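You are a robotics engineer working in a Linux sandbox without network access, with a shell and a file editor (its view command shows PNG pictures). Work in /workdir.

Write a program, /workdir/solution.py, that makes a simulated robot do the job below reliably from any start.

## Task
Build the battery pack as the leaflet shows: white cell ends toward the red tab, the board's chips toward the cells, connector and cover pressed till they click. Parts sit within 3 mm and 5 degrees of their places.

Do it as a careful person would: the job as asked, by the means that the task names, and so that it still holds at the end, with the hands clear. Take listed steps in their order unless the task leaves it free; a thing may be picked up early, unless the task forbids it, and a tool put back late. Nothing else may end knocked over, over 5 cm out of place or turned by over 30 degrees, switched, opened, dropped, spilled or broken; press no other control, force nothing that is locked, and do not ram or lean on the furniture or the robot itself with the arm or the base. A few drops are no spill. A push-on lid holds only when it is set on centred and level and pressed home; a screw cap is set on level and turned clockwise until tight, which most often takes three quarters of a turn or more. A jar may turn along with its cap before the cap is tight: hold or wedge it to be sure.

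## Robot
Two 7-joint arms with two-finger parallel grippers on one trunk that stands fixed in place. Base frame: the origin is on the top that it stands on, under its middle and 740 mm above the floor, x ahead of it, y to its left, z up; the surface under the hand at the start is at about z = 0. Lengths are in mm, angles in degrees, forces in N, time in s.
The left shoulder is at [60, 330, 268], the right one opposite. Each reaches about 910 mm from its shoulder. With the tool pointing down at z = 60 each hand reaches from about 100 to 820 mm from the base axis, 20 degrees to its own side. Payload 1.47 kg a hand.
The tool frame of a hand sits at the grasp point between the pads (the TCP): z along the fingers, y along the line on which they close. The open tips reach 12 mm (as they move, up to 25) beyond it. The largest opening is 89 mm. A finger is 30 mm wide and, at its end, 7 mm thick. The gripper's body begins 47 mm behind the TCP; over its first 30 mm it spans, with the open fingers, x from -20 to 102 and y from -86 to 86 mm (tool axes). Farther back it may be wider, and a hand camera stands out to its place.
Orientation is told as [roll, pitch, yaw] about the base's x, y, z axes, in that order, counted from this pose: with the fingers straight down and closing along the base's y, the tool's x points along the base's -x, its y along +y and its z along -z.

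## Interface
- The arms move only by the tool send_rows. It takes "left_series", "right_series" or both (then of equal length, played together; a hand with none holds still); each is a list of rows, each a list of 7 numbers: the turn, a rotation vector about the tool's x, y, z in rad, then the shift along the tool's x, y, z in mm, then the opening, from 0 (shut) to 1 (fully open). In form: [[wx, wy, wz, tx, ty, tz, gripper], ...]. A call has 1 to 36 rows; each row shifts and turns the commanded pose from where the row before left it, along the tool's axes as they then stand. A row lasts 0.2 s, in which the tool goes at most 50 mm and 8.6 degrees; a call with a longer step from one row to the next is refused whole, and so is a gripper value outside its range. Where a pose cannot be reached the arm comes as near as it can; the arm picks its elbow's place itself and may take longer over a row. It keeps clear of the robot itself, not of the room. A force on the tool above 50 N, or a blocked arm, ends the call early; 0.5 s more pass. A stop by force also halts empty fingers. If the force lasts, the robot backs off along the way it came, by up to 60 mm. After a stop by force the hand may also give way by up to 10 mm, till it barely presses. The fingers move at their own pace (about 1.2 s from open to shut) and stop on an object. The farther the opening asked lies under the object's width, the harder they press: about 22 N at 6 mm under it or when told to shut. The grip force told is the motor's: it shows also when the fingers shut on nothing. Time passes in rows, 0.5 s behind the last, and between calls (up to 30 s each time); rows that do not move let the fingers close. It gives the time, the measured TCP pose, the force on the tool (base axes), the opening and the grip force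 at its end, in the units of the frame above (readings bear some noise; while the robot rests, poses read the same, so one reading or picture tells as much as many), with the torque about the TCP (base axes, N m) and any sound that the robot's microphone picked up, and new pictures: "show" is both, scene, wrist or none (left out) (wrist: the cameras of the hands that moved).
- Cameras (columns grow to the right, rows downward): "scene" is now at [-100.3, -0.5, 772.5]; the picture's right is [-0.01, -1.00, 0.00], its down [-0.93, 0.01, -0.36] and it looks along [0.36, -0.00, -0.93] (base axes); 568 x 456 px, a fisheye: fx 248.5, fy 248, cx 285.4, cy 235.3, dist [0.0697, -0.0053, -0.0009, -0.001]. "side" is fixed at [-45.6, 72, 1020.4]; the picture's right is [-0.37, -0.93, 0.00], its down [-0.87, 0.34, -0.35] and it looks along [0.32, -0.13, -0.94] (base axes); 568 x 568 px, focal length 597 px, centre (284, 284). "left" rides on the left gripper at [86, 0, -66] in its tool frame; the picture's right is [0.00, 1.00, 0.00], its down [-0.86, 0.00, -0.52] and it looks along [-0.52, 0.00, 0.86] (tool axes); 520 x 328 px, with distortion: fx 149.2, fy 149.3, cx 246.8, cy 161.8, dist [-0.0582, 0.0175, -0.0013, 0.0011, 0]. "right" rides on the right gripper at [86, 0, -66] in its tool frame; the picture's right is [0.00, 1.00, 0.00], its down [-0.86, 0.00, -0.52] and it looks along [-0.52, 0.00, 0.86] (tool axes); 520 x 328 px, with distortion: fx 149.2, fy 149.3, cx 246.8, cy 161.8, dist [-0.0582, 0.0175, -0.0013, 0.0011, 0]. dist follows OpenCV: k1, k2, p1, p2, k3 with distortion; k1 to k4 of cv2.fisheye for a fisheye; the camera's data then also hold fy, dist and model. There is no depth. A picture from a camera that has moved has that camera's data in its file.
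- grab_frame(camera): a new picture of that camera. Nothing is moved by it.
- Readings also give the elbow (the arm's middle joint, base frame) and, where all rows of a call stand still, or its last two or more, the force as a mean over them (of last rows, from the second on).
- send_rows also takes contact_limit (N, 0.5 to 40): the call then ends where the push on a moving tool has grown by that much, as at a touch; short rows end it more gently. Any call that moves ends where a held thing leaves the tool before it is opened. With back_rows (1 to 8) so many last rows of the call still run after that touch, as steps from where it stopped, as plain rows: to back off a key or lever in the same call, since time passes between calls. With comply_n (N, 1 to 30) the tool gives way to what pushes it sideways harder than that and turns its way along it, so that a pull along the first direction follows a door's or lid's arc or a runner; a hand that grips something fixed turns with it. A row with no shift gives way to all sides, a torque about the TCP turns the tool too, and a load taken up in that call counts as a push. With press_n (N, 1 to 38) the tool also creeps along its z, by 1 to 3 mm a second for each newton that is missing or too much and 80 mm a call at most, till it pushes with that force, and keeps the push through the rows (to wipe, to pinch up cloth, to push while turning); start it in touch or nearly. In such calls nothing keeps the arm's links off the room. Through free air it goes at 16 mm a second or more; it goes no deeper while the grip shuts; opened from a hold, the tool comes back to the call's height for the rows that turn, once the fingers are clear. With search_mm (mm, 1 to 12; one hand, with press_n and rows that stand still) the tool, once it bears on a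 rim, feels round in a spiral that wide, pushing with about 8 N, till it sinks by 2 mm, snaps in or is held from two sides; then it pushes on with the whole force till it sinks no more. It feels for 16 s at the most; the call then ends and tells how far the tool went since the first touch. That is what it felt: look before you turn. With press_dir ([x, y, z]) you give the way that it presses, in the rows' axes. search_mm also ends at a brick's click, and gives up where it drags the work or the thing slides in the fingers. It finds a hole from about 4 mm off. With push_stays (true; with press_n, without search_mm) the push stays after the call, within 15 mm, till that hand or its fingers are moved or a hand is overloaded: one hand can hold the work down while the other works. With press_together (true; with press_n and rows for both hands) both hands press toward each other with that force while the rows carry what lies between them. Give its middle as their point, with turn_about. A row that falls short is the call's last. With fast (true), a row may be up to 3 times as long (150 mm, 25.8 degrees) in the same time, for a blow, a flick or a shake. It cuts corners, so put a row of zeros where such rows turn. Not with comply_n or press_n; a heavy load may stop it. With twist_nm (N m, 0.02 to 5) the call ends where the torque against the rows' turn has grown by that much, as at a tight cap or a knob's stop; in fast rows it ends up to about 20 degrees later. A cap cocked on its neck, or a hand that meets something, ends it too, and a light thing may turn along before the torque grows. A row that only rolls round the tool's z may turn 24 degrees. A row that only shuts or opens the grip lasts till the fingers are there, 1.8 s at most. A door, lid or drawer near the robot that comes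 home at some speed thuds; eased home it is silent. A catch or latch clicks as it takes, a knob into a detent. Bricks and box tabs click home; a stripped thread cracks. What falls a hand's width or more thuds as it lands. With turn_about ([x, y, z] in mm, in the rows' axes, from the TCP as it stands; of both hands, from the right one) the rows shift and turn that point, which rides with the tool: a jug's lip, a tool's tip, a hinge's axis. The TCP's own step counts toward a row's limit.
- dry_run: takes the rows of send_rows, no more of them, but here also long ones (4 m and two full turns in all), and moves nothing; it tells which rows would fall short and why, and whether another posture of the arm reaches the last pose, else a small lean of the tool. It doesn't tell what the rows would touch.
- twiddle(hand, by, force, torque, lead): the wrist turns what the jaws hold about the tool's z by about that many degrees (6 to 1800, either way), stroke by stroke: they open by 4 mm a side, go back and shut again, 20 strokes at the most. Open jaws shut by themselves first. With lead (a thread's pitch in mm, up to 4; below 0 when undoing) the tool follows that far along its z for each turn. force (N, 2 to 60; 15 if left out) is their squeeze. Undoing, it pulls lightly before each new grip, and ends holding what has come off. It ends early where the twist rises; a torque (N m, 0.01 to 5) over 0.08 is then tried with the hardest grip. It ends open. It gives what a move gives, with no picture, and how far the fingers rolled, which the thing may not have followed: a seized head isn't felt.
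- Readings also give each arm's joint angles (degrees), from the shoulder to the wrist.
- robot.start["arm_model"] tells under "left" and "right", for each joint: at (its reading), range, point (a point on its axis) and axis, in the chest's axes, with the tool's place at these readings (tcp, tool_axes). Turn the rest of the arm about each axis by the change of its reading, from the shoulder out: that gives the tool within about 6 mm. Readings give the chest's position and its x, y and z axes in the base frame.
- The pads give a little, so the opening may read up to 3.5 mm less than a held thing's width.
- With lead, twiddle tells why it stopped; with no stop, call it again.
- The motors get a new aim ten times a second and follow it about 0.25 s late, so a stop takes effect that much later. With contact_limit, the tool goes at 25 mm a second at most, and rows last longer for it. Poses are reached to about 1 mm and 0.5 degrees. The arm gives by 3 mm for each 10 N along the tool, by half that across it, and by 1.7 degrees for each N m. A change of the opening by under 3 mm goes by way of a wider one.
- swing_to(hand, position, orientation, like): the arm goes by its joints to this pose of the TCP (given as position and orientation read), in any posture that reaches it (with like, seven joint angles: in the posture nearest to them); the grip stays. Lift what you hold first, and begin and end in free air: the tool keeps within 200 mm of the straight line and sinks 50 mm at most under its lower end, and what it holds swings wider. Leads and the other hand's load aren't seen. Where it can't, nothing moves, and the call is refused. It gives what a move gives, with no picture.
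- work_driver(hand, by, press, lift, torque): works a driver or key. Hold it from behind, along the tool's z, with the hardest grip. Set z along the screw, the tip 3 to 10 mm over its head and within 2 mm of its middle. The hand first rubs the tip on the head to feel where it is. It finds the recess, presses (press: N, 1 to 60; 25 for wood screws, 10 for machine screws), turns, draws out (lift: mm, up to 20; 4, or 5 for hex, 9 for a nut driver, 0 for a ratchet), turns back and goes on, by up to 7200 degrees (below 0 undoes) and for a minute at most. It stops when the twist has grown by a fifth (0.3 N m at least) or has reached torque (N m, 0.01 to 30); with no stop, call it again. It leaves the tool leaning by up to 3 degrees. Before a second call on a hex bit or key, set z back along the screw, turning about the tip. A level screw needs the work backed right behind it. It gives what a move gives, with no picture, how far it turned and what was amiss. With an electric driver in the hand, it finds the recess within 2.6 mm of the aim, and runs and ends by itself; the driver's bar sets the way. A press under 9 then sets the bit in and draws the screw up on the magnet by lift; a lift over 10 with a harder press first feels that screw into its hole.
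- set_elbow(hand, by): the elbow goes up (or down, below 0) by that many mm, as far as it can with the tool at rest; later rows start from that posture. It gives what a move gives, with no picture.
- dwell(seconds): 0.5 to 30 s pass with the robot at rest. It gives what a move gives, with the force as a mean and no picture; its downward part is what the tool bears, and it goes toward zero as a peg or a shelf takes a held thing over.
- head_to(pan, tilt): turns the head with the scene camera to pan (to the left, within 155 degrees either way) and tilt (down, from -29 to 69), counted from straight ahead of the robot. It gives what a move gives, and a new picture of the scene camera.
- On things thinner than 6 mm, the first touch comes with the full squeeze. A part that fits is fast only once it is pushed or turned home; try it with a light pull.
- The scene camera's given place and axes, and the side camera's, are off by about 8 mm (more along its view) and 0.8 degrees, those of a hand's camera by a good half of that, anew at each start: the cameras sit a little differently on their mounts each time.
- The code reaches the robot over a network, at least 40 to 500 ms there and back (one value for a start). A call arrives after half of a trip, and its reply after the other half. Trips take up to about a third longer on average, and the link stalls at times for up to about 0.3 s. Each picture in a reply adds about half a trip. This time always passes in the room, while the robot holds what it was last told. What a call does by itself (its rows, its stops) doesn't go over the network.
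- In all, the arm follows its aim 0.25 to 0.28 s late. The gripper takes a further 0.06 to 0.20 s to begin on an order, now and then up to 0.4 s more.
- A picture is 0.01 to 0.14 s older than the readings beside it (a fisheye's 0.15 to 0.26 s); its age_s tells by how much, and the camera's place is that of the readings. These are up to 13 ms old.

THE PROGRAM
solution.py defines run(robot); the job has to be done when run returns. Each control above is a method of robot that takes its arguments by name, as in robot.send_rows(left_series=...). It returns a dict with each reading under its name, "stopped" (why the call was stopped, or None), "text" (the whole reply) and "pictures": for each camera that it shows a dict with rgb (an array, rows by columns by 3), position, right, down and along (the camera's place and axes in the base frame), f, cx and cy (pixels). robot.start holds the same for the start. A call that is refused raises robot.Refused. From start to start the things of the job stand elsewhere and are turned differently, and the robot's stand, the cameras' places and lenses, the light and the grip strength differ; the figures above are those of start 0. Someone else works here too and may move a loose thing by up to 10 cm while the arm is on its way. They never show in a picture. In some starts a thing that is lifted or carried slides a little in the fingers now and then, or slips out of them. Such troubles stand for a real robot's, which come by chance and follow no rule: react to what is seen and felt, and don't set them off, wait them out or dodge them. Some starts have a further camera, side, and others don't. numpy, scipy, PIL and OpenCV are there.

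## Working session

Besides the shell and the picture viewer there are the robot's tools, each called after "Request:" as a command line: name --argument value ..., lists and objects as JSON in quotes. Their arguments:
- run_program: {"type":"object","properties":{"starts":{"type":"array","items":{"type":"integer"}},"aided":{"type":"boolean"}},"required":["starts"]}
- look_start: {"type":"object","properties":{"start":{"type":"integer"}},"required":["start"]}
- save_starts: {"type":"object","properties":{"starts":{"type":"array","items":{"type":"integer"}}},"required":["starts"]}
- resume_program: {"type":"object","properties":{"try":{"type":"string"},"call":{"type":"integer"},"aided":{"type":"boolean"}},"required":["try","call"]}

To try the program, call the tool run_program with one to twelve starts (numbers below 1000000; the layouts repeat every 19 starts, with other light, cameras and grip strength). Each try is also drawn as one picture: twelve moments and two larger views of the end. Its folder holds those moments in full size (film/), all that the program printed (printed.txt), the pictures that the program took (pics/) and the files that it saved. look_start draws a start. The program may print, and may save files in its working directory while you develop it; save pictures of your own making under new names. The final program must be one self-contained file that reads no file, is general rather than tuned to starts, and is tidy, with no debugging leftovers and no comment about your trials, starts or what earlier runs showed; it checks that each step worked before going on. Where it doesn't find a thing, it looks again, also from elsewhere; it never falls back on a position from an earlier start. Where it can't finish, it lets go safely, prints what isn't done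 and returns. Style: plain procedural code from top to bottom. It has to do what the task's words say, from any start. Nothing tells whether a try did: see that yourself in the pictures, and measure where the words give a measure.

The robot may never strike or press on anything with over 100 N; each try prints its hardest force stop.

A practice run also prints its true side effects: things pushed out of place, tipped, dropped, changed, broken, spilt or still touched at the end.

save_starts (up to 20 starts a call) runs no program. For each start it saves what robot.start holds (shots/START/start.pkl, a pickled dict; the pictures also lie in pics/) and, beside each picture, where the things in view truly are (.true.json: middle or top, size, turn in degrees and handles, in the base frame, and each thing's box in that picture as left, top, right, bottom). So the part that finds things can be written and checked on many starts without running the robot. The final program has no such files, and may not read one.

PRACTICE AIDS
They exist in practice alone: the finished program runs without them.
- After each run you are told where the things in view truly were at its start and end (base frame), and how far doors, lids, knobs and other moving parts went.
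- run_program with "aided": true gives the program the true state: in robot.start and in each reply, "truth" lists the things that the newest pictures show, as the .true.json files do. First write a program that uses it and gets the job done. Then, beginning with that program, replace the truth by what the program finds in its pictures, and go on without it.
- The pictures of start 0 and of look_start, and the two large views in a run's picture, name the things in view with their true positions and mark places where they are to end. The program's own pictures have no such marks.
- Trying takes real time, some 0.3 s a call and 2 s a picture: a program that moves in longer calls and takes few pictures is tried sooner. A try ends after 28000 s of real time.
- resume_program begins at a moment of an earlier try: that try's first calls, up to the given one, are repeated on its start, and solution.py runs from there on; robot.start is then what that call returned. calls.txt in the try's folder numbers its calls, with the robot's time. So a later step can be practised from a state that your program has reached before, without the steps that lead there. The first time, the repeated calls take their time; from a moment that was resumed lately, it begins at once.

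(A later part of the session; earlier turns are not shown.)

```bash
cd /workdir/dev; cat src/e_job.py
```

```text
# ---------------------------------------------------------------- looking

def look(hand):
    return view_of(hand, send(hand, np.zeros((1, 6)), show='wrist')['pictures'][hand])


def survey():
    """Look over the table with the head's camera, and measure the table."""
    ROOM.update(back=-400, front=1000, right=-1000, left=1000)
    view = view_of('scene', call('head_to', pan=0, tilt=69)['pictures']['scene'])
    measure_table(view)
    return view


def look_down_on(point):
    """A view of a point of the table from well above, by whichever hand can; None if neither can."""
    first = NOW['hand'] if HELD else 'left' if point[1] > 0 else 'right'
    for hand in [first] if HELD else [first, OTHER[first]]:
        posture = lookout(hand, point, 280)
        if posture is not None:
            with contextlib.suppress(Setback):
                use(hand)
                travel(hand, posture)
                return look(hand)
    return None


def missing(kind, exact=True):
    """How many things of a kind are not accounted for, or not placed exactly."""
    count = sum(part_of(thing) == kind and not (exact and thing['rough']) for thing in THINGS)
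    count += sum(part_of(thing) == kind for thing, _ in HELD.values())
    count += sum(part[0] == kind for load in LOAD.values() for part in load)
    return max(sum(seat[0] == kind for seat in SEATS), 1) - count


def places_to_look(last):
    """Points that cover the table between them, first those about the pose at which a thing was last known."""
    points = [(400, -80), (380, -350), (150, -440), (120, -130), (120, 130), (150, 440), (400, 350), (400, 80)]
    if last is None:
        return points
    near = last[:2, 3]
    points.sort(key=lambda point: math.dist(point, near))
    return [near + offset for offset in ((0, 0), (-80, 0), (0, 100), (0, -100))] + points


def search(kinds):
    """Look from place to place till nothing of these kinds is missing."""
    for point in places_to_look(LOST[kinds[0]]['pose'] if len(kinds) == 1 and kinds[0] in LOST else None):
        wanted = [kind for kind in kinds if missing(kind) > 0]
        view = look_down_on(point) if wanted else None
        for kind in wanted if view else ():
            notice(view, kind, point, 250)


def the(kind):
    if not of_kind(kind):
        search([kind])
    if not of_kind(kind):
        raise Failure(f'the {kind} is not to be found')
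    return of_kind(kind)[0]


def lose_sight(thing):
    """Give up the place of a thing that is not there."""
    forget(thing)
    LOST[part_of(thing)] = thing
    raise Setback(f'the {part_of(thing)} is not where it was last seen')


def look_closely(hand, thing):
    """Place a thing exactly, and what lies next to it. A fixture also has to fit the view that was kept of it."""
    view, kind, place = look(hand), thing['kind'], thing['pose'][:3, 3]
    for other in THINGS:
        if other is not thing and min(box_gap(place, *box) for box in boxes_of(other)) < 80:
            track([view], other, (4, 1))
    if kind in FIXTURES:
        found = track([*thing.get('views', ()), view], thing) or track([view], thing, firmness=15)
    else:
        notice(view, kind, place[:2], 130)
        found = any(other is thing for other in THINGS) and not thing['rough']
    if not found:
        lose_sight(thing)
    return view


def look_at_whole(hand, thing, like):
    """Go to where the camera sees all of the shell or cover, in a posture like the given one, and place it exactly."""
    stand = at_height(thing['pose'], HOVER)
    choices = [(0, stand @ turn('z', yaw) @ DOWN @ shift(-45)) for yaw in (90, -90)]
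    choices += [(3, stand @ turn('z', yaw) @ DOWN @ shift(25, y)) for yaw in (0, 180) for y in (85, -85)]
    posture = nearest_way(hand, choices, like)
    thing['views'] = []
    if posture is not None:
        travel(hand, posture)
        thing['views'] = [look_closely(hand, thing)]


def calibrate(hand):
    """Find how the camera sits on the hand, from pictures of the shell from all sides."""
    use(hand)
    shell, postures = the('shell'), []
    outward = ((330, 0) - shell['pose'][:2, 3]) / 5
    for yaw, x, z, lean, roll in ((90, 45, 78, 0, 0), (45, 0, 130, 20, 0), (0, -30, 78, 0, 0), (315, 0, 90, 0, 20),
                                  (270, 0, 78, 0, 0), (225, 0, 130, 20, 0), (180, -30, 78, 0, 0), (135, 0, 90, 0, -20)):
        pose = shell['pose'] @ turn('z', yaw) @ shift(x, 0, z - 6) @ turn('y', lean) @ turn('x', roll) @ DOWN
        choices = [(2 * step, shift(*step * outward, 40 * step) @ pose) for step in range(4)]
        posture = nearest_way(hand, choices, PARKED)
        postures += [] if posture is None else [posture]
    views = []
    for posture in sorted(postures, key=lambda posture: -posture[6] * np.sign(posture_of(hand)[6])):
        with contextlib.suppress(Setback):
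            travel(hand, posture)
            views.append(look(hand))
    if len(views) < 4:
        raise Setback(f'the {hand} camera got too few pictures of the shell')
    trial = dict(shell)
    shares, hold = fit(views, trial, (18, 12, 6, 3, 1, 1), with_mount=True)
    if min(shares) < 0.55 or hold < 50:
        lose_sight(shell)
    shell.update(pose=trial['pose'], rough=False)
    MOUNT[hand] = inverse(views[0]['carrier']) @ views[0]['pose']
    return views


# ---------------------------------------------------------------- handling

def lower(hand, pose, limit):
    """Go down gently till the pose is reached or something pushes back. Tells how far from it the tool stopped."""
    move(hand, pose, step=3, contact_limit=limit)
    return apart(tool(hand), pose)


def press(hand, force):
    """Press down with a steady force. Tells the TCP's height then."""
    send(hand, np.zeros((5, 6)), press_n=force)
    AIM[hand] = at_height(AIM[hand], tool(hand)[2, 3] - 0.45 * force)
    return tool(hand)[2, 3]


def grip_and_lift(hand, thing, pose, shut=0):
    """Shut the fingers on a thing that has this pose in the tool frame, and lift it."""
    opening, (least, most) = OPENING[hand], grip_range(thing, pose)
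    set_opening(hand, shut)
    LOAD['holder'] = [slot for slot in LOAD['holder'] if slot is not thing.get('slot')]
    if not least < width(hand) < most:
        set_opening(hand, opening)
        lose_sight(thing)
    forget(thing)
    HELD[hand] = thing, pose
    rise(hand, HOVER)
    check_held(hand)


def reach_over(way):
    """Bring the hand over a thing, opened for its grip."""
    use(way['hand'])
    set_opening(way['hand'], way['grip']['opening'])
    if way['thing']['kind'] == 'cover':
        look_at_whole(way['hand'], way['thing'], way['above'])
    travel(way['hand'], way['above'])


def reach_down(way):
    """Go down from there to the grip, the last of the way by touch."""
    pose = way['thing']['pose'] @ way['grip']['pose']
    line_up(way['hand'], shift(z=21) @ pose)
    if lower(way['hand'], pose, 6) > 3:
        BARRED.append((way['hand'], way['above']))
        raise Setback(f'the fingers did not get down to the {part_of(way["thing"])}')


def pick(way, held_as):
    """Look at a thing from close by, grip it and lift it."""
    hand, thing, grip, before = way['hand'], way['thing'], way['grip'], way['thing']['pose']
    reach_over(way)
    if 'slot' in thing:
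        look_closely(hand, the(thing['fixture']))
        thing.update(in_slot(thing['slot'], thing['fixture']))
    else:
        look_closely(hand, thing)
    if apart(before, thing['pose']) > 12 or np.linalg.norm(turn_between(before, thing['pose'])) > 15:
        raise Setback(f'the {part_of(thing)} lies otherwise than it seemed')
    if approach(hand, thing['pose'] @ grip['pose'], grip['opening'], [thing]) is None:
        raise Setback(f'there is no room for the fingers at the {part_of(thing)}')
    reach_down(way)
    x, _, z = (inverse(tool(hand)) @ thing['pose'] @ grip['pose'])[:3, 3]
    grip_and_lift(hand, thing, shift(x, 0, z) @ inverse(grip[held_as]), grip.get('shut', 0))


def check_cell(hand):
    """See at which finger the white end of a held cell is."""
    view, (thing, pose) = look(hand), HELD[hand]
    check_held(hand)
    near = apply(tool(hand) @ pose, [0, 0, 0])
    near += 9 * (view['pose'][:3, 3] - near) / math.dist(view['pose'][:3, 3], near)
    along = np.outer(np.arange(24, 30), (tool(hand) @ pose)[:3, 0])
    if sample(view, layer(view, 'green'), near + along).sum() > sample(view, layer(view, 'green'), near - along).sum():
        HELD[hand] = thing, pose @ turn('z', 180)


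def let_go(hand, opening):
    """Open the fingers. Tells what they held, with its pose."""
    thing, pose = HELD.pop(hand)
    LOST[part_of(thing)] = {'kind': thing['kind'], 'pose': tool(hand) @ pose, 'upright': thing.get('upright')}
    set_opening(hand, opening)
    return LOST[part_of(thing)]


def spot_way(hand, thing, grip, opening, margin, suits=lambda spot: True):
    """A way to put a thing on a free spot that suits: the posture above it and the tool's pose there, or None."""
    for spot in free_spots(thing, margin)[:400]:
        found = approach(hand, spot @ grip, opening, [thing])
        if found and found[0] < 12 and suits(spot):
            return found[1], spot @ grip
    return None


def set_down(hand, spot, opening):
    """Carry the held thing to a spot and leave it there."""
    travel(hand, spot[0])
    move(hand, shift(z=18) @ spot[1])
    lower(hand, shift(z=-2) @ spot[1], 4)
    check_held(hand)
    thing = let_go(hand, opening)
    pose = level(*thing['pose'][:2, 3], SIZE[thing['kind']][2] / 2, heading(thing['pose'][:3, 0]))
    if not thing['kind'].startswith('stray'):
        THINGS.append({**thing, 'pose': pose, 'rough': False})
    rise(hand, HOVER)


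def put_aside(way, margin, suits=lambda spot: True):
    """Take a thing to a free spot of the table that suits. Tells whether there is one."""
    hand, grip = way['hand'], way['grip']
    spot = spot_way(hand, way['thing'], grip['pose'], grip['opening'], margin, suits)
    if spot:
        pick(way, 'pose')
        set_down(hand, spot, grip['opening'])
    return bool(spot)


def put_away(hand):
    """Lay down whatever the hand holds."""
    thing, pose = HELD[hand]
    thing['pose'], opening = tool(hand) @ pose, min(width(hand) + 12, 88)
    for margin in (30, 8):
        spot = spot_way(hand, thing, inverse(pose), opening, margin)
        if spot:
            return set_down(hand, spot, opening)
    raise Setback(f'there is no room to lay the {thing["kind"]} down')


def check_cover(hand):
    """See by its label that the held cover is centred between the fingers; if it is not, lay it down.

    That is done a few times at most, since a gleam on the cover may pass for its label.
    """
    view, (thing, pose), along = look(hand), HELD[hand], np.arange(-90, 100, 0.5)
    check_held(hand)
    top = table_grid(along, (-13.5, 0, 13.5), pose[2, 3] - SIZE['cover'][2] / 2)
    light = np.log(sample(view, view['rgb'].mean(-1), apply(tool(hand), top)).max(1) + 8)
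    away = np.abs(along - along[:, None])
    patterns = 2. * (away < PALE['cover'][1][0] / 2) - (away < SIZE['cover'][0] / 2)
    middle = along[np.argmax(patterns @ np.tanh(4 * (light - np.percentile(light, (5, 95)).mean())))]
    if abs(middle) > 7 and NOW['regrips'] < 4:
        NOW['regrips'] += 1
        HELD[hand] = thing, shift(x=middle - pose[0, 3]) @ pose
        put_away(hand)
        raise Setback(f'the cover was {abs(middle):.0f} mm off centre in the fingers')


def make_room():
    """Move the shell out onto the open table if the hands cannot work well where it lies. Tells whether it moved."""
    if shell_is_handy(the('shell')['pose']):
        return False
    search(LOOSE)
    return any(put_aside(way, 12, shell_is_handy) for way in pick_ways([the('shell')], fetching_grips('shell'))[:3])


# ---------------------------------------------------------------- getting a fallen part back

def hand_over(giver, upright):
    """Pass a part that was picked up lying flat to the other hand, which takes it by its top edge."""
    taker, (thing, held) = OTHER[giver], HELD[giver]
    kind, held = part_of(thing), held @ turn('x', upright)
    postures, grip = meeting(giver, held, kind)
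    use(giver)
    set_opening(taker, GRIP[kind][2])
    for hand, posture in zip((giver, taker), postures):
        travel(hand, posture)
    pose = tool(giver) @ held @ grip
    for back in (30, 20):
        AIM[taker] = tool(taker)
        move(taker, pose @ shift(z=-back))
    AIM[taker], free = tool(taker), taker
    if lower(taker, pose, 5) < 3:
        set_opening(taker, 0)
        del HELD[giver]
        HELD[taker], free = ({'kind': kind}, inverse(grip)), giver
        set_opening(giver, width(giver) + 12)
    move(free, AIM[free] @ shift(z=-60), step=8)
    use(OTHER[free])
    check_held(OTHER[free])
    if free == taker:
        put_away(giver)
        raise Setback(f'the other hand did not get to the {kind}')


def find_top_edge(hand):
    """Let the other hand see the chips under a board that was picked up face down; they line its top edge."""
    for side, posture in zip((hand, OTHER[hand]), showing(hand)):
        travel(side, posture)
    view, (thing, pose) = look(OTHER[hand]), HELD[hand]
    check_held(hand)
    marks = [marks_on(view, tool(hand) @ pose @ shift(0, y, -1), 90) for y in (-4, 4)]
    if marks[1] > marks[0]:
        HELD[hand] = thing, pose @ turn('z', 180)


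def pick_flat(thing):
    """Pinch a part that lies flat so that it can be handed over; failing that, put it where there is room."""
    across, along = PINCH[part_of(thing)]
    grips = [grip for grip in pinches(thing['kind'], across, along)
             if not across or thing['upright'] in (None, grip['upright'])]
    ways = pick_ways([thing], grips)
    if ways:
        pick(ways[0], 'pose')
        if thing['kind'] == 'flat board' and thing['upright'] == 90:
            find_top_edge(ways[0]['hand'])
        hand_over(ways[0]['hand'], thing['upright'] or ways[0]['grip']['upright'])
    elif not any(put_aside(way, 45) for way in pick_ways([thing], fetching_grips(thing['kind']))[:2]):
        forget(thing)
        shove(part_of(thing), thing['pose'])
        lose_sight(thing)


def look_from(pose, yaws, leans=(0,)):
    """A close view of a small part, from whichever of these sides a hand can take it; None if there is none."""
    choices = [(4 * rank, at_height(pose, HOVER) @ turn('z', yaw) @ shift(30) @ turn('y', -lean) @ DOWN)
               for yaw in yaws for rank, lean in enumerate(leans)]
    for hand in (NOW['hand'], OTHER[NOW['hand']]):
        posture = nearest_way(hand, choices, posture_of(hand))
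        if posture is not None:
            use(hand)
            set_opening(hand, max(OPENING[hand], 40))
            travel(hand, posture)
            return look(hand)
    return None


def top_side(view, thing):
    """The turn about its length that sets a flat part upright, by its chips or contacts; None if either will do."""
    if thing['kind'] == 'flat board':
        marks = [marks_on(view, thing['pose'] @ shift(0, y, 1), 90) for y in (3, -3)]
< truncated lines 356-425 >
...ip, 'pose': bay @ grip['pose'], 'cost': grip['cost'] + 6 * (grip['upright'] * bay[1, 3] < 0)}
             for grip in pinches('stray plate', 90, 0, 45, 6)]
    for way in pick_ways([shell], grips)[:1]:
        hand, grip = way['hand'], way['grip']
        reach_over(way)
        look_closely(hand, shell)
        floor = shell['pose'] @ grip['pose']
        for _ in range(5):
            set_opening(hand, grip['opening'])
            line_up(hand, shift(z=14) @ floor)
            lower(hand, shift(z=-1) @ floor, 3)
            press(hand, 3)
            AIM[hand] = tool(hand)
            set_opening(hand, grip['shut'])
            if width(hand) > grip['shut'] + 3:
                grip_and_lift(hand, {'kind': 'stray plate', 'pose': pose}, inverse(grip['pose']) @ bay, grip['shut'])
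                put_away(hand)
                return True
            rise(hand, floor[2, 3] + 14)
        rise(hand, HOVER)
    return False


def strays(view, kind, point, last):
    """Where a part that got away may lie in a view of a point, the likeliest pose first."""
    stray, lying = 'stray ' + kind, 'stray cover' if kind == 'cover' else 'flat ' + kind
    found = matches(view, stray, point, 250, screens(stray))
    found += [match for holder in of_kind('holder') if kind == 'plate' for match in plates_on(view, holder)]
    found.sort(key=lambda match: min(apart(match[1], last), 150) / 600 - match[0])
    return [pointing_like(laid_down(view, lying, pose), last) for score, pose, _ in found if score > 0.55]


def rests_on(kinds, pose, size=(0, 0, 0)):
    """Whether something of this size and pose lies on a thing of one of these kinds, in whole or in part."""
    points = apply(at_height(pose, 0), np.linspace((-0.5, 0, 0), (0.5, 0, 0), 9) * size)
    return any(box_gap(points, *boxes_of(thing)[0]).min() < max(size[1] / 2, 8)
               for thing in THINGS if thing['kind'] in kinds)


def in_slot(slot, fixture='holder'):
    return {'kind': slot[0], 'pose': the(fixture)['pose'] @ level(*slot[1], slot[2]), 'slot': slot, 'fixture': fixture}


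def retrieve(seat):
    """Get back a small part that is missing: from its slot or seat, from what it fell on, or from the table."""
    kind, lost = seat[0], LOST[seat[0]]
    last, homes = lost['pose'], [in_slot(lost['slot'], lost['fixture'])] if 'slot' in lost else []
    over_seat = in_slot((kind, np.add(seat[1], (0, 0, 4)), seat[2][0]), 'shell')
    near = [home for home in [*homes, over_seat] if math.dist(home['pose'][:2, 3], last[:2, 3]) < 20]
    for count, aside, places in ((2, 0, near), (2, 4, near), (12, 0, []), (4, -4, homes), (12, 7, [over_seat])):
        for way in pick_ways(places, fitting_grips(kind))[:1]:
            with contextlib.suppress(Setback):
                pick(way, 'seated')
                return put_away(way['hand']) if kind == 'plate' else None
            rise(way['hand'], HOVER)
            the(way['thing']['fixture'])
        for point in places_to_look(last)[:count]:
            view = look_down_on(point)
            for pose in strays(view, kind, point, last)[:2] if view else ():
                if not rests_on(FIXTURES, pose) and inspect(kind, pose, view) or lift_off(kind, pose @ shift(y=aside)):
                    return None
                if kind == 'plate' and rests_on(['shell'], pose) and fish_out(pose):
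                    return None
        for place, side in itertools.product(places, (13, -13) if kind == 'plate' else ()):
            if lift_off(kind, place['pose'] @ shift(y=side)):
                return None
    raise Failure(f'the {kind} that got away cannot be had back')


def free_cover():
    """Take the cover off what it fell on, if it lies on something."""
    last = LOST['cover']['pose']
    view = look_down_on(last[:2, 3])
    for pose in strays(view, 'cover', last[:2, 3], last)[:1] if view else ():
        if rests_on(SHOWS_ON['stray cover'], pose, SIZE['cover']):
            lift_off('cover', pose)


def feel_for_cell():
    """Pinch along the top of the filled bays, where a cell that fell does not show against the others."""
    for x in sorted({x for kind, (x, _, _), _ in LOAD['shell'] if kind == 'cell'}, reverse=True):
        if any(lift_off('cell', the('shell')['pose'] @ shift(x + along, -2)) for along in (-12, 25)):
            return


# ---------------------------------------------------------------- building

def is_filled(seat):
    return any(part[:2] == seat[:2] for part in LOAD['shell'])


def come_over(hand, way):
    """Bring the hand over a seat and look at the shell. Tells the tool's pose at the seat."""
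    shell = the('shell')
    if not shell.get('views'):
        look_at_whole(hand, shell, way[1])
    travel(hand, way[1])
    look_closely(hand, shell)
    shell['views'] = []
    move(hand, at_height(shell['pose'] @ way[2], HOVER))
    check_held(hand)
    return shell['pose'] @ way[2]


def slot_in(hand, kind, pose, clicks):
    """Push the held part down into its seat, a little to the sides if it rides on a rim."""
    for x, y in NUDGES:
        line_up(hand, shift(z=20 if kind == 'cover' else 14) @ pose @ shift(x, y))
        lower(hand, shift(z=-6) @ pose @ shift(x, y), 8)
        short = press(hand, 18 if kind == 'cover' else 6) - pose[2, 3]
        check_held(hand)
        if NOW['clicks'] > clicks or (kind != 'cover' and abs(short) < (3 if kind == 'connector' else 5)):
            return
        if short < 0:
            break
    raise Setback(f'the {kind} does not go into its seat')


def press_home(hand, seat, clicks):
    """Press on a part with shut fingers.

    Tells how far its top stands above where it should be, whether it is home, and on which side along the tool's x
    it stands higher.
    """
    kind, middle, _ = seat
    top = (the('shell')['pose'] @ shift(*middle))[2, 3] + SIZE[kind][2] / 2
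    pose = at_height(AIM[hand], top + np.abs(AIM[hand][2, :3]) @ (15, 0, tip_reach(0)))
    move(hand, shift(z=13) @ pose)
    set_opening(hand, 0)
    lower(hand, shift(z=-5) @ pose, 4)
    for force in (6, 14, 24, 34) if kind in ('connector', 'cover') else (5, 14):
        excess = press(hand, force) - pose[2, 3]
        home = NOW['clicks'] > clicks if kind in ('connector', 'cover') else abs(excess + 0.5) < 2
        if home or not -2.5 < excess < 5:
            break
    side = np.sign(pose[:3, 1] @ NOW['reply'][hand + '_moment'])
    move(hand, shift(z=13) @ pose, step=5)
    return excess, home, side


def push_in(hand, seat, pose):
    """Slot the held part in and press it home; one that stays high or does not click is taken out again.

    A leaning hand is first turned upright, since only level fingertips feel a part that is high at one end.
    """
    kind, held, clicks = seat[0], HELD[hand][1], NOW['clicks']
    slot_in(hand, kind, pose, clicks)
    thing = let_go(hand, GRIP[kind][3])
    if pose[2, 2] > -0.99:
        upright = max((grip['pose'] for grip in fitting_grips(kind)), key=lambda grip: (held @ grip)[0, 0])
        pose, held = pose @ held @ upright, inverse(upright)
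        move(hand, shift(z=13) @ pose)
    excess, home, side = press_home(hand, seat, clicks)
    if excess < -2.5:
        raise Setback(f'the {kind} is not in its seat')
    if not home:
        set_opening(hand, GRIP[kind][3] + 3)
        lower(hand, at_height(AIM[hand], pose[2, 3] + max(excess, 3.5)), 6)
        grip_and_lift(hand, thing, shift(x=1.3 * side) @ held)
        raise Setback(f'the {kind} did not go home')
    rise(hand, HOVER)


def let_down(hand, pose):
    """Go down over a cell's bay as far as the plates let the fingers. Tells whether nothing was in the way."""
    line_up(hand, shift(z=24) @ pose)
    return lower(hand, shift(z=12.3) @ pose, 6) < 4


def cell_is_home(hand, seat):
    """Press on a cell in its bay and look at it. Tells whether it lies all the way down and the right way round."""
    down = press_home(hand, seat, NOW['clicks'])[1]
    rise(hand, HOVER)
    set_opening(hand, GRIP['cell'][2])
    home = the('shell')['pose'] @ shift(*seat[1])
    cell = {'kind': 'cell', 'pose': home}
    return down and track([look(hand)], cell, (4, 1)) and apart(cell['pose'], home) < 3.5


def lay_cell(hand, seat, pose):
    """Let the held cell down between its plates and let it drop home."""
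    if not let_down(hand, pose):
        raise Setback('something is in the way of the cell')
    check_held(hand)
    let_go(hand, GRIP['cell'][3])
    if not cell_is_home(hand, seat):
        raise Setback('the cell did not drop into its bay')


def settle(pose):
    """Centre a cell that fell into a free bay the right way round. Tells whether it is home there."""
    shell, local = the('shell')['pose'], inverse(the('shell')['pose']) @ pose
    bays = [seat for seat in SEATS if seat[0] == 'cell' and math.dist(seat[1][:2], local[:2, 3]) < 7]
    for seat, hand in itertools.product(bays, (NOW['hand'], OTHER[NOW['hand']])):
        way = seat_way(hand, fitting_grips('cell')[0]['pose'], seat, shell)
        if way and not is_filled(seat) and abs(heading(local[:3, 0])) < 10:
            use(hand)
            set_opening(hand, 86)
            if let_down(hand, come_over(hand, way)):
                set_opening(hand, SIZE['cell'][0] - 1)
                set_opening(hand, GRIP['cell'][3])
            home = cell_is_home(hand, seat)
            if home:
                LOAD['shell'].append((*seat[:2], 0))
            return home
    return False


def insert(hand, seat):
    """Put the held part into its seat and make sure that it is home."""
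    kind = seat[0]
    way = seat_way(hand, inverse(HELD[hand][1]), seat, the('shell')['pose'])
    if way is None:
        put_away(hand)
        raise Setback(f'the {hand} hand cannot put the {kind} in')
    pose = come_over(hand, way)
    if kind == 'cover':
        check_cover(hand)
    if kind == 'cell':
        lay_cell(hand, seat, pose)
    else:
        push_in(hand, seat, pose)


def account_for(seat):
    """Make sure that it is known where all parts of a seat's kind are."""
    kind = seat[0]
    if kind in PINCH and kind in LOST:
        retrieve(seat)
        return
    if kind == 'cover' and kind in LOST:
        free_cover()
    search([kind])
    if kind == 'cell' and missing(kind) > 0:
        feel_for_cell()
        search([kind])


def pick_for(seat):
    """Pick a part up with a hand that can put it in its seat; an awkward one is only put where that is easy."""
    kind = seat[0]
    things = of_kind(kind) + [in_slot(slot) for slot in LOAD['holder'] if slot[0] == kind]
    if not things:
        raise Setback(f'no {kind} is to be found')
    way = direct_way(things, seat)
    if way['cost'] > 6 and kind in LEANS:
        way = direct_way(things, seat, LEANS[kind])
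    if way['cost'] > 10:
        for other in pick_ways([thing for thing in things if 'slot' not in thing], fetching_grips(kind))[:1]:
            if other['cost'] < way['cost'] - 4 and put_aside(
                    other, 40, lambda spot: direct_way([{'kind': kind, 'pose': spot}], seat)['cost'] < 6):
                return
    if way['seat cost'] > 6 and make_room():
        return
    if way['cost'] == math.inf:
        BARRED.clear()
        if kind in PINCH and 'slot' not in things[0]:
            forget(things[0])
            if lift_off(kind, things[0]['pose']):
                return
        lose_sight(the('holder') if 'slot' in things[0] else things[0])
    pick(way, 'seated')
    if kind == 'cell':
        check_cell(way['hand'])
    if kind == 'cover':
        check_cover(way['hand'])


def fetch(seat):
    """Do the next thing that is needed to get a part for a seat into a hand."""
    kind = seat[0]
    if not LOAD['shell'] and make_room():
        for hand in HANDS:
            calibrate(hand)
    if kind != 'cover' and not the('shell').get('views'):
        look_at_whole(NOW['hand'], the('shell'), posture_of(NOW['hand']))
    if missing(kind, exact=False) > 0:
        account_for(seat)
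    if HELD or kind in PINCH and missing(kind, exact=False) > 0:
        return
    fallen = [cell for cell in of_kind('cell') if rests_on(['shell'], cell['pose'])]
    if fallen:
        forget(fallen[0])
        if not settle(fallen[0]['pose']):
            lift_off('cell', fallen[0]['pose'] @ shift(*RANDOM.uniform(-2, 2, 2)))
    elif of_kind('flat ' + kind):
        pick_flat(the('flat ' + kind))
    else:
        pick_for(seat)


def fill(seat):
    """Fill one seat."""
    for _ in range(8):
        hand = next(iter(HELD), None)
        if hand is None:
            fetch(seat)
        elif HELD[hand][0]['kind'] == seat[0]:
            insert(hand, seat)
            LOAD['shell'].append((*seat[:2], seat[2][0]))
        else:
            put_away(hand)
        if is_filled(seat):
            BARRED.clear()
            return
    raise Setback(f'no {seat[0]} came to hand')


def persist(step, *arguments):
    """Do a step, and again after each setback; a part that keeps failing is laid down and taken anew."""
    for attempt in range(40):
        try:
            for hand in HANDS if attempt else ():
                rise(hand, HOVER)
                check_held(hand)
            if attempt % 4 == 3 and HELD:
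                put_away(next(iter(HELD)))
            return step(*arguments)
        except (Setback, NOW['robot'].Refused) as setback:
            reason = setback
            print(f'Setback: {reason}.')
    raise Failure(str(reason))


def withdraw():
    """Lay down what is still held and take both hands away from the work."""
    for hand in HANDS:
        rise(hand, HOVER)
        if hand in HELD:
            put_away(hand)
        park(hand)


def prepare():
    """Find out how the room and the things stand, and how the cameras sit."""
    survey()
    for hand in HANDS:
        view_of(hand, NOW['robot'].start['pictures'][hand])
    persist(withdraw)
    view = survey()
    for kind in FIXTURES:
        notice(view, kind, (0, 0), 1000)
    LOST['shell'] = the('shell')
    search(['shell'])
    views = [view for hand in HANDS for view in persist(calibrate, hand)]
    for leaflet in of_kind('leaflet'):
        track(views, leaflet, (32, 16, 8, 4, 1), least=0)
    for thing in THINGS:
        thing['rough'] = thing['kind'] not in ('shell', 'leaflet')
    search(LOOSE)


def run(robot):
    """Build the pack, seat by seat."""
    NOW.update(robot=robot, reply=robot.start, hand='right', clicks=0, regrips=0)
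    LOAD.update(holder=list(SLOTS), shell=[])
    for hand in HANDS:
        AIM[hand], OPENING[hand] = tool(hand), 88.5
    try:
        prepare()
        for seat in SEATS:
            if not is_filled(seat):
                persist(fill, seat)
    except Failure as failure:
        print(f'Stopped: {failure}. Not built in:', ', '.join(seat[0] for seat in SEATS if not is_filled(seat)))
    try:
        persist(withdraw)
    except Failure as failure:
        print(f'The hands are not put away: {failure}.')
```

```bash
cd /workdir; cp solution.py tmp/final_1636.py; cp -r dev/src tmp/src_1636; python3 -c "import ast;ast.parse(open('solution.py').read())"; grep -n "open(\|pickle\|np.save\|imwrite" solution.py; cat dev/ver.py; sed -n 350,430p dev/src/e_job.py
```

```text
import numpy as np
# shell, 6 cells, 4 plates, board, connector, cover: x y z yaw
D={246:"303 -156 6 -87 305 -222 12 -87 278 -150 12 -87 296 -74 12 -87 274 -75 12 -87 282 -223 12 -87 300 -148 12 -86 296 -259 12 -86 291 -185 12 -86 288 -112 12 -86 283 -38 12 94 313 -147 12 -87 334 -206 11 -87 292 -148 16 -87",
247:"216 -156 6 -39 251 -217 12 -39 136 -123 12 -39 194 -171 12 -39 208 -153 12 -39 152 -106 12 -39 266 -199 12 -39 230 -184 12 -39 173 -137 12 -39 287 -231 12 -39 116 -91 12 -39 216 -143 12 -39 273 -168 11 141 202 -160 16 -39",
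248:"307 -131 6 -99 285 -119 12 -99 274 -192 12 -99 296 -45 12 -99 318 -49 12 -99 307 -122 12 -99 295 -195 12 -99 301 -84 12 -99 279 -230 12 -99 290 -157 12 81 312 -11 12 81 319 -124 12 -99 327 -186 11 82 297 -120 16 -99",
249:"372 -120 6 -96 349 -108 12 -96 355 -35 12 -96 379 -37 12 -96 370 -111 12 -96 363 -185 12 -96 341 -182 12 -96 371 0 12 -96 363 -73 12 -96 356 -146 12 -96 348 -220 12 -96 383 -112 12 -96 394 -174 11 -96 362 -110 16 -96",
250:"377 2 6 -94 358 86 12 -94 348 -61 12 -94 375 11 12 -93 380 84 12 -94 370 -63 12 -94 353 12 12 -94 372 122 12 -94 362 -25 12 86 367 48 12 -94 356 -99 12 86 388 10 12 -94 401 -51 11 -94 366 11 16 -94",
251:"353 19 6 -95 346 -46 12 -95 337 104 12 -95 330 30 12 -95 324 -43 12 -95 352 28 12 -95 359 102 12 -95 351 139 12 85 345 65 12 -95 337 -8 12 -95 331 -81 12 -95 365 27 12 -95 377 -35 11 85 343 29 16 -95",
252:"266 -28 6 -93 265 -19 12 -93 246 55 12 -92 242 -19 12 -92 268 54 12 -93 261 -93 12 -93 239 -92 12 -93 258 92 12 88 255 18 12 88 252 -55 12 87 249 -129 12 87 277 -20 12 -93 292 -80 11 -93 255 -19 16 -93",
253:"325 -17 6 -86 301 -11 12 -86 294 64 12 -86 317 65 12 -85 322 -9 12 -86 328 -82 12 -86 306 -84 12 -86 302 101 12 -86 308 27 12 -85 315 -47 12 94 320 -120 12 -85 335 -7 12 -86 357 -66 11 95 313 -9 16 -86",
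254:"203 -67 6 -90 201 -133 12 -90 200 -59 12 -90 179 15 12 -90 178 -59 12 -90 200 14 12 -90 179 -133 12 -90 189 52 12 -90 190 -22 12 91 189 -96 12 -90 191 -169 12 -90 213 -59 12 -90 231 -119 11 -90 192 -59 16 -90",
255:"322 -10 6 -86 313 72 12 -86 325 -76 12 -86 319 -2 12 -86 303 -77 12 -86 297 -4 12 -85 292 70 12 -86 300 107 12 95 305 34 12 94 311 -40 12 94 316 -114 12 94 332 -1 12 -86 354 -60 11 -86 310 -3 16 94"}
SE={'cell':[(x,y,12) for x in(-74,0,74) for y in(8.5,-12.5)],'plate':[(x,-2,12) for x in(-111,-37,37,111)],'board':[(0,21.8,12)],'conn':[(60,39.3,11)],'cover':[(0,0,15.5)]}
K=['cell']*6+['plate']*4+['board','conn','cover']
for s,t in D.items():
    A=np.array(t.split(),float).reshape(14,4); a=np.radians(A[0,3]); R=np.array([[np.cos(a),-np.sin(a)],[np.sin(a),np.cos(a)]]); o=A[0,:2]+R@(-8.5,-11.2); used=set(); worst=(0,''); wy=0
    for k,r in zip(K,A[1:]):
        p=np.r_[(r[:2]-o)@R,r[2]]; d=[np.linalg.norm(p-q) for q in SE[k]]; used.add((k,int(np.argmin(d)))); worst=max(worst,(min(d),k))
        m=360 if k in('cell','board') else 180; wy=max(wy,abs((r[3]-A[0,3]+m/2)%m-m/2))
    print(s,'seats',len(used),'worst %.1f mm (%s)'%worst,'yaw',wy)


def top_side(view, thing):
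    """The turn about its length that sets a flat part upright, by its chips or contacts; None if either will do."""
    if thing['kind'] == 'flat board':
        marks = [marks_on(view, thing['pose'] @ shift(0, y, 1), 90) for y in (3, -3)]
        if marks[1] > max(marks[0], 0.15):
            thing['pose'] = thing['pose'] @ turn('z', 180)
        return -90 if max(marks) > 0.15 else 90
    if thing['kind'] == 'flat connector':
        views = {side: look_from(thing['pose'], [side], (30, 15, 0)) for side in (90, -90)}
        marks = {side: marks_on(view, thing['pose'] @ shift(y=-side / 11), 28) if view else 0.05
                 for side, view in views.items()}
        return max(marks, key=marks.get)
    return None


def inspect(kind, pose, overview):
    """Look along a stray part on the table to see whether it stands or lies, and where. Tells whether it is there."""
    view = look_from(pose, (0, 180)) or look_from(pose, (45, 135, 225, 315)) or overview
    found = [(fit([view], thing, (2, 1))[0][0], thing) for stance in ('flat ' + kind, kind)
             for thing, fitted in sightings(view, stance, pose[:2, 3], 30) if fitted]
    share, thing = max(found, key=lambda pair: pair[0], default=(0, None))
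    if share > 0.7:
        thing['pose'] = pointing_like(thing['pose'], pose)
        thing['upright'] = top_side(view, thing)
        THINGS.append(thing)
    return share > 0.7


def pointing_like(pose, other):
    return pose if pose[:3, 0] @ other[:3, 0] > 0 else pose @ turn('z', 180)


def shove(kind, pose):
    """Push a stray part along its length with shut fingers, out of a place that leaves no room for a grip."""
    stray = 'stray ' + kind
    grips = [grip for lean in (-15, -30) for grip in pinches(stray, 0, SIZE[kind][0] / 2 + 9, lean, 0)]
    way = low_way(stray, pose, grips, (0.8, 4.8, 8, 11), 42)
    if way:
        with contextlib.suppress(Setback):
            reach_over(way)
            reach_down(way)
            move(way['hand'], shift(*42 * way['ahead']) @ AIM[way['hand']], step=4, contact_limit=12)
        rise(way['hand'], HOVER)


def lift_off(kind, pose):
    """Try to take a stray part off what it lies on and put it on the open table. Tells whether that was done."""
    stray = 'stray ' + kind
    places = [PINCH[kind]] if kind in PINCH else [(0, share * SIZE[kind][0]) for share in (0, 0.28, -0.28)]
    grips = [grip for place in places for grip in pinches(stray, *place, spare=28 if kind == 'cover' else 18)]
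    way = low_way(stray, pose, grips, (0, 4, 10.5, 12.5, 19, 21.5), 0)
    if way is None and kind == 'board':
        shove(kind, pose)
    if way is None:
        return False
    try:
        reach_over(way)
        reach_down(way)
        grip_and_lift(way['hand'], way['thing'], inverse(way['grip']['pose']), way['grip']['shut'])
    except Setback:
        rise(way['hand'], HOVER)
        return False
    put_away(way['hand'])
    return True


def fish_out(pose):
    """Try to take a plate off the floor of the bay that it was seen in. Tells whether that was done.

    The corners of the leaning fingers just fit in; one that lands on the plate drags it to the middle, pinch by pinch.
    """
    shell, bays = the('shell'), [shift(*middle) for kind, middle, _ in SEATS if kind == 'cell']
    bay = min(bays, key=lambda bay: apart(shell['pose'] @ bay, pose))
    grips = [{**grip, 'pose': bay @ grip['pose'], 'cost': grip['cost'] + 6 * (grip['upright'] * bay[1, 3] < 0)}
             for grip in pinches('stray plate', 90, 0, 45, 6)]
    for way in pick_ways([shell], grips)[:1]:
        hand, grip = way['hand'], way['grip']
        reach_over(way)
        look_closely(hand, shell)
```

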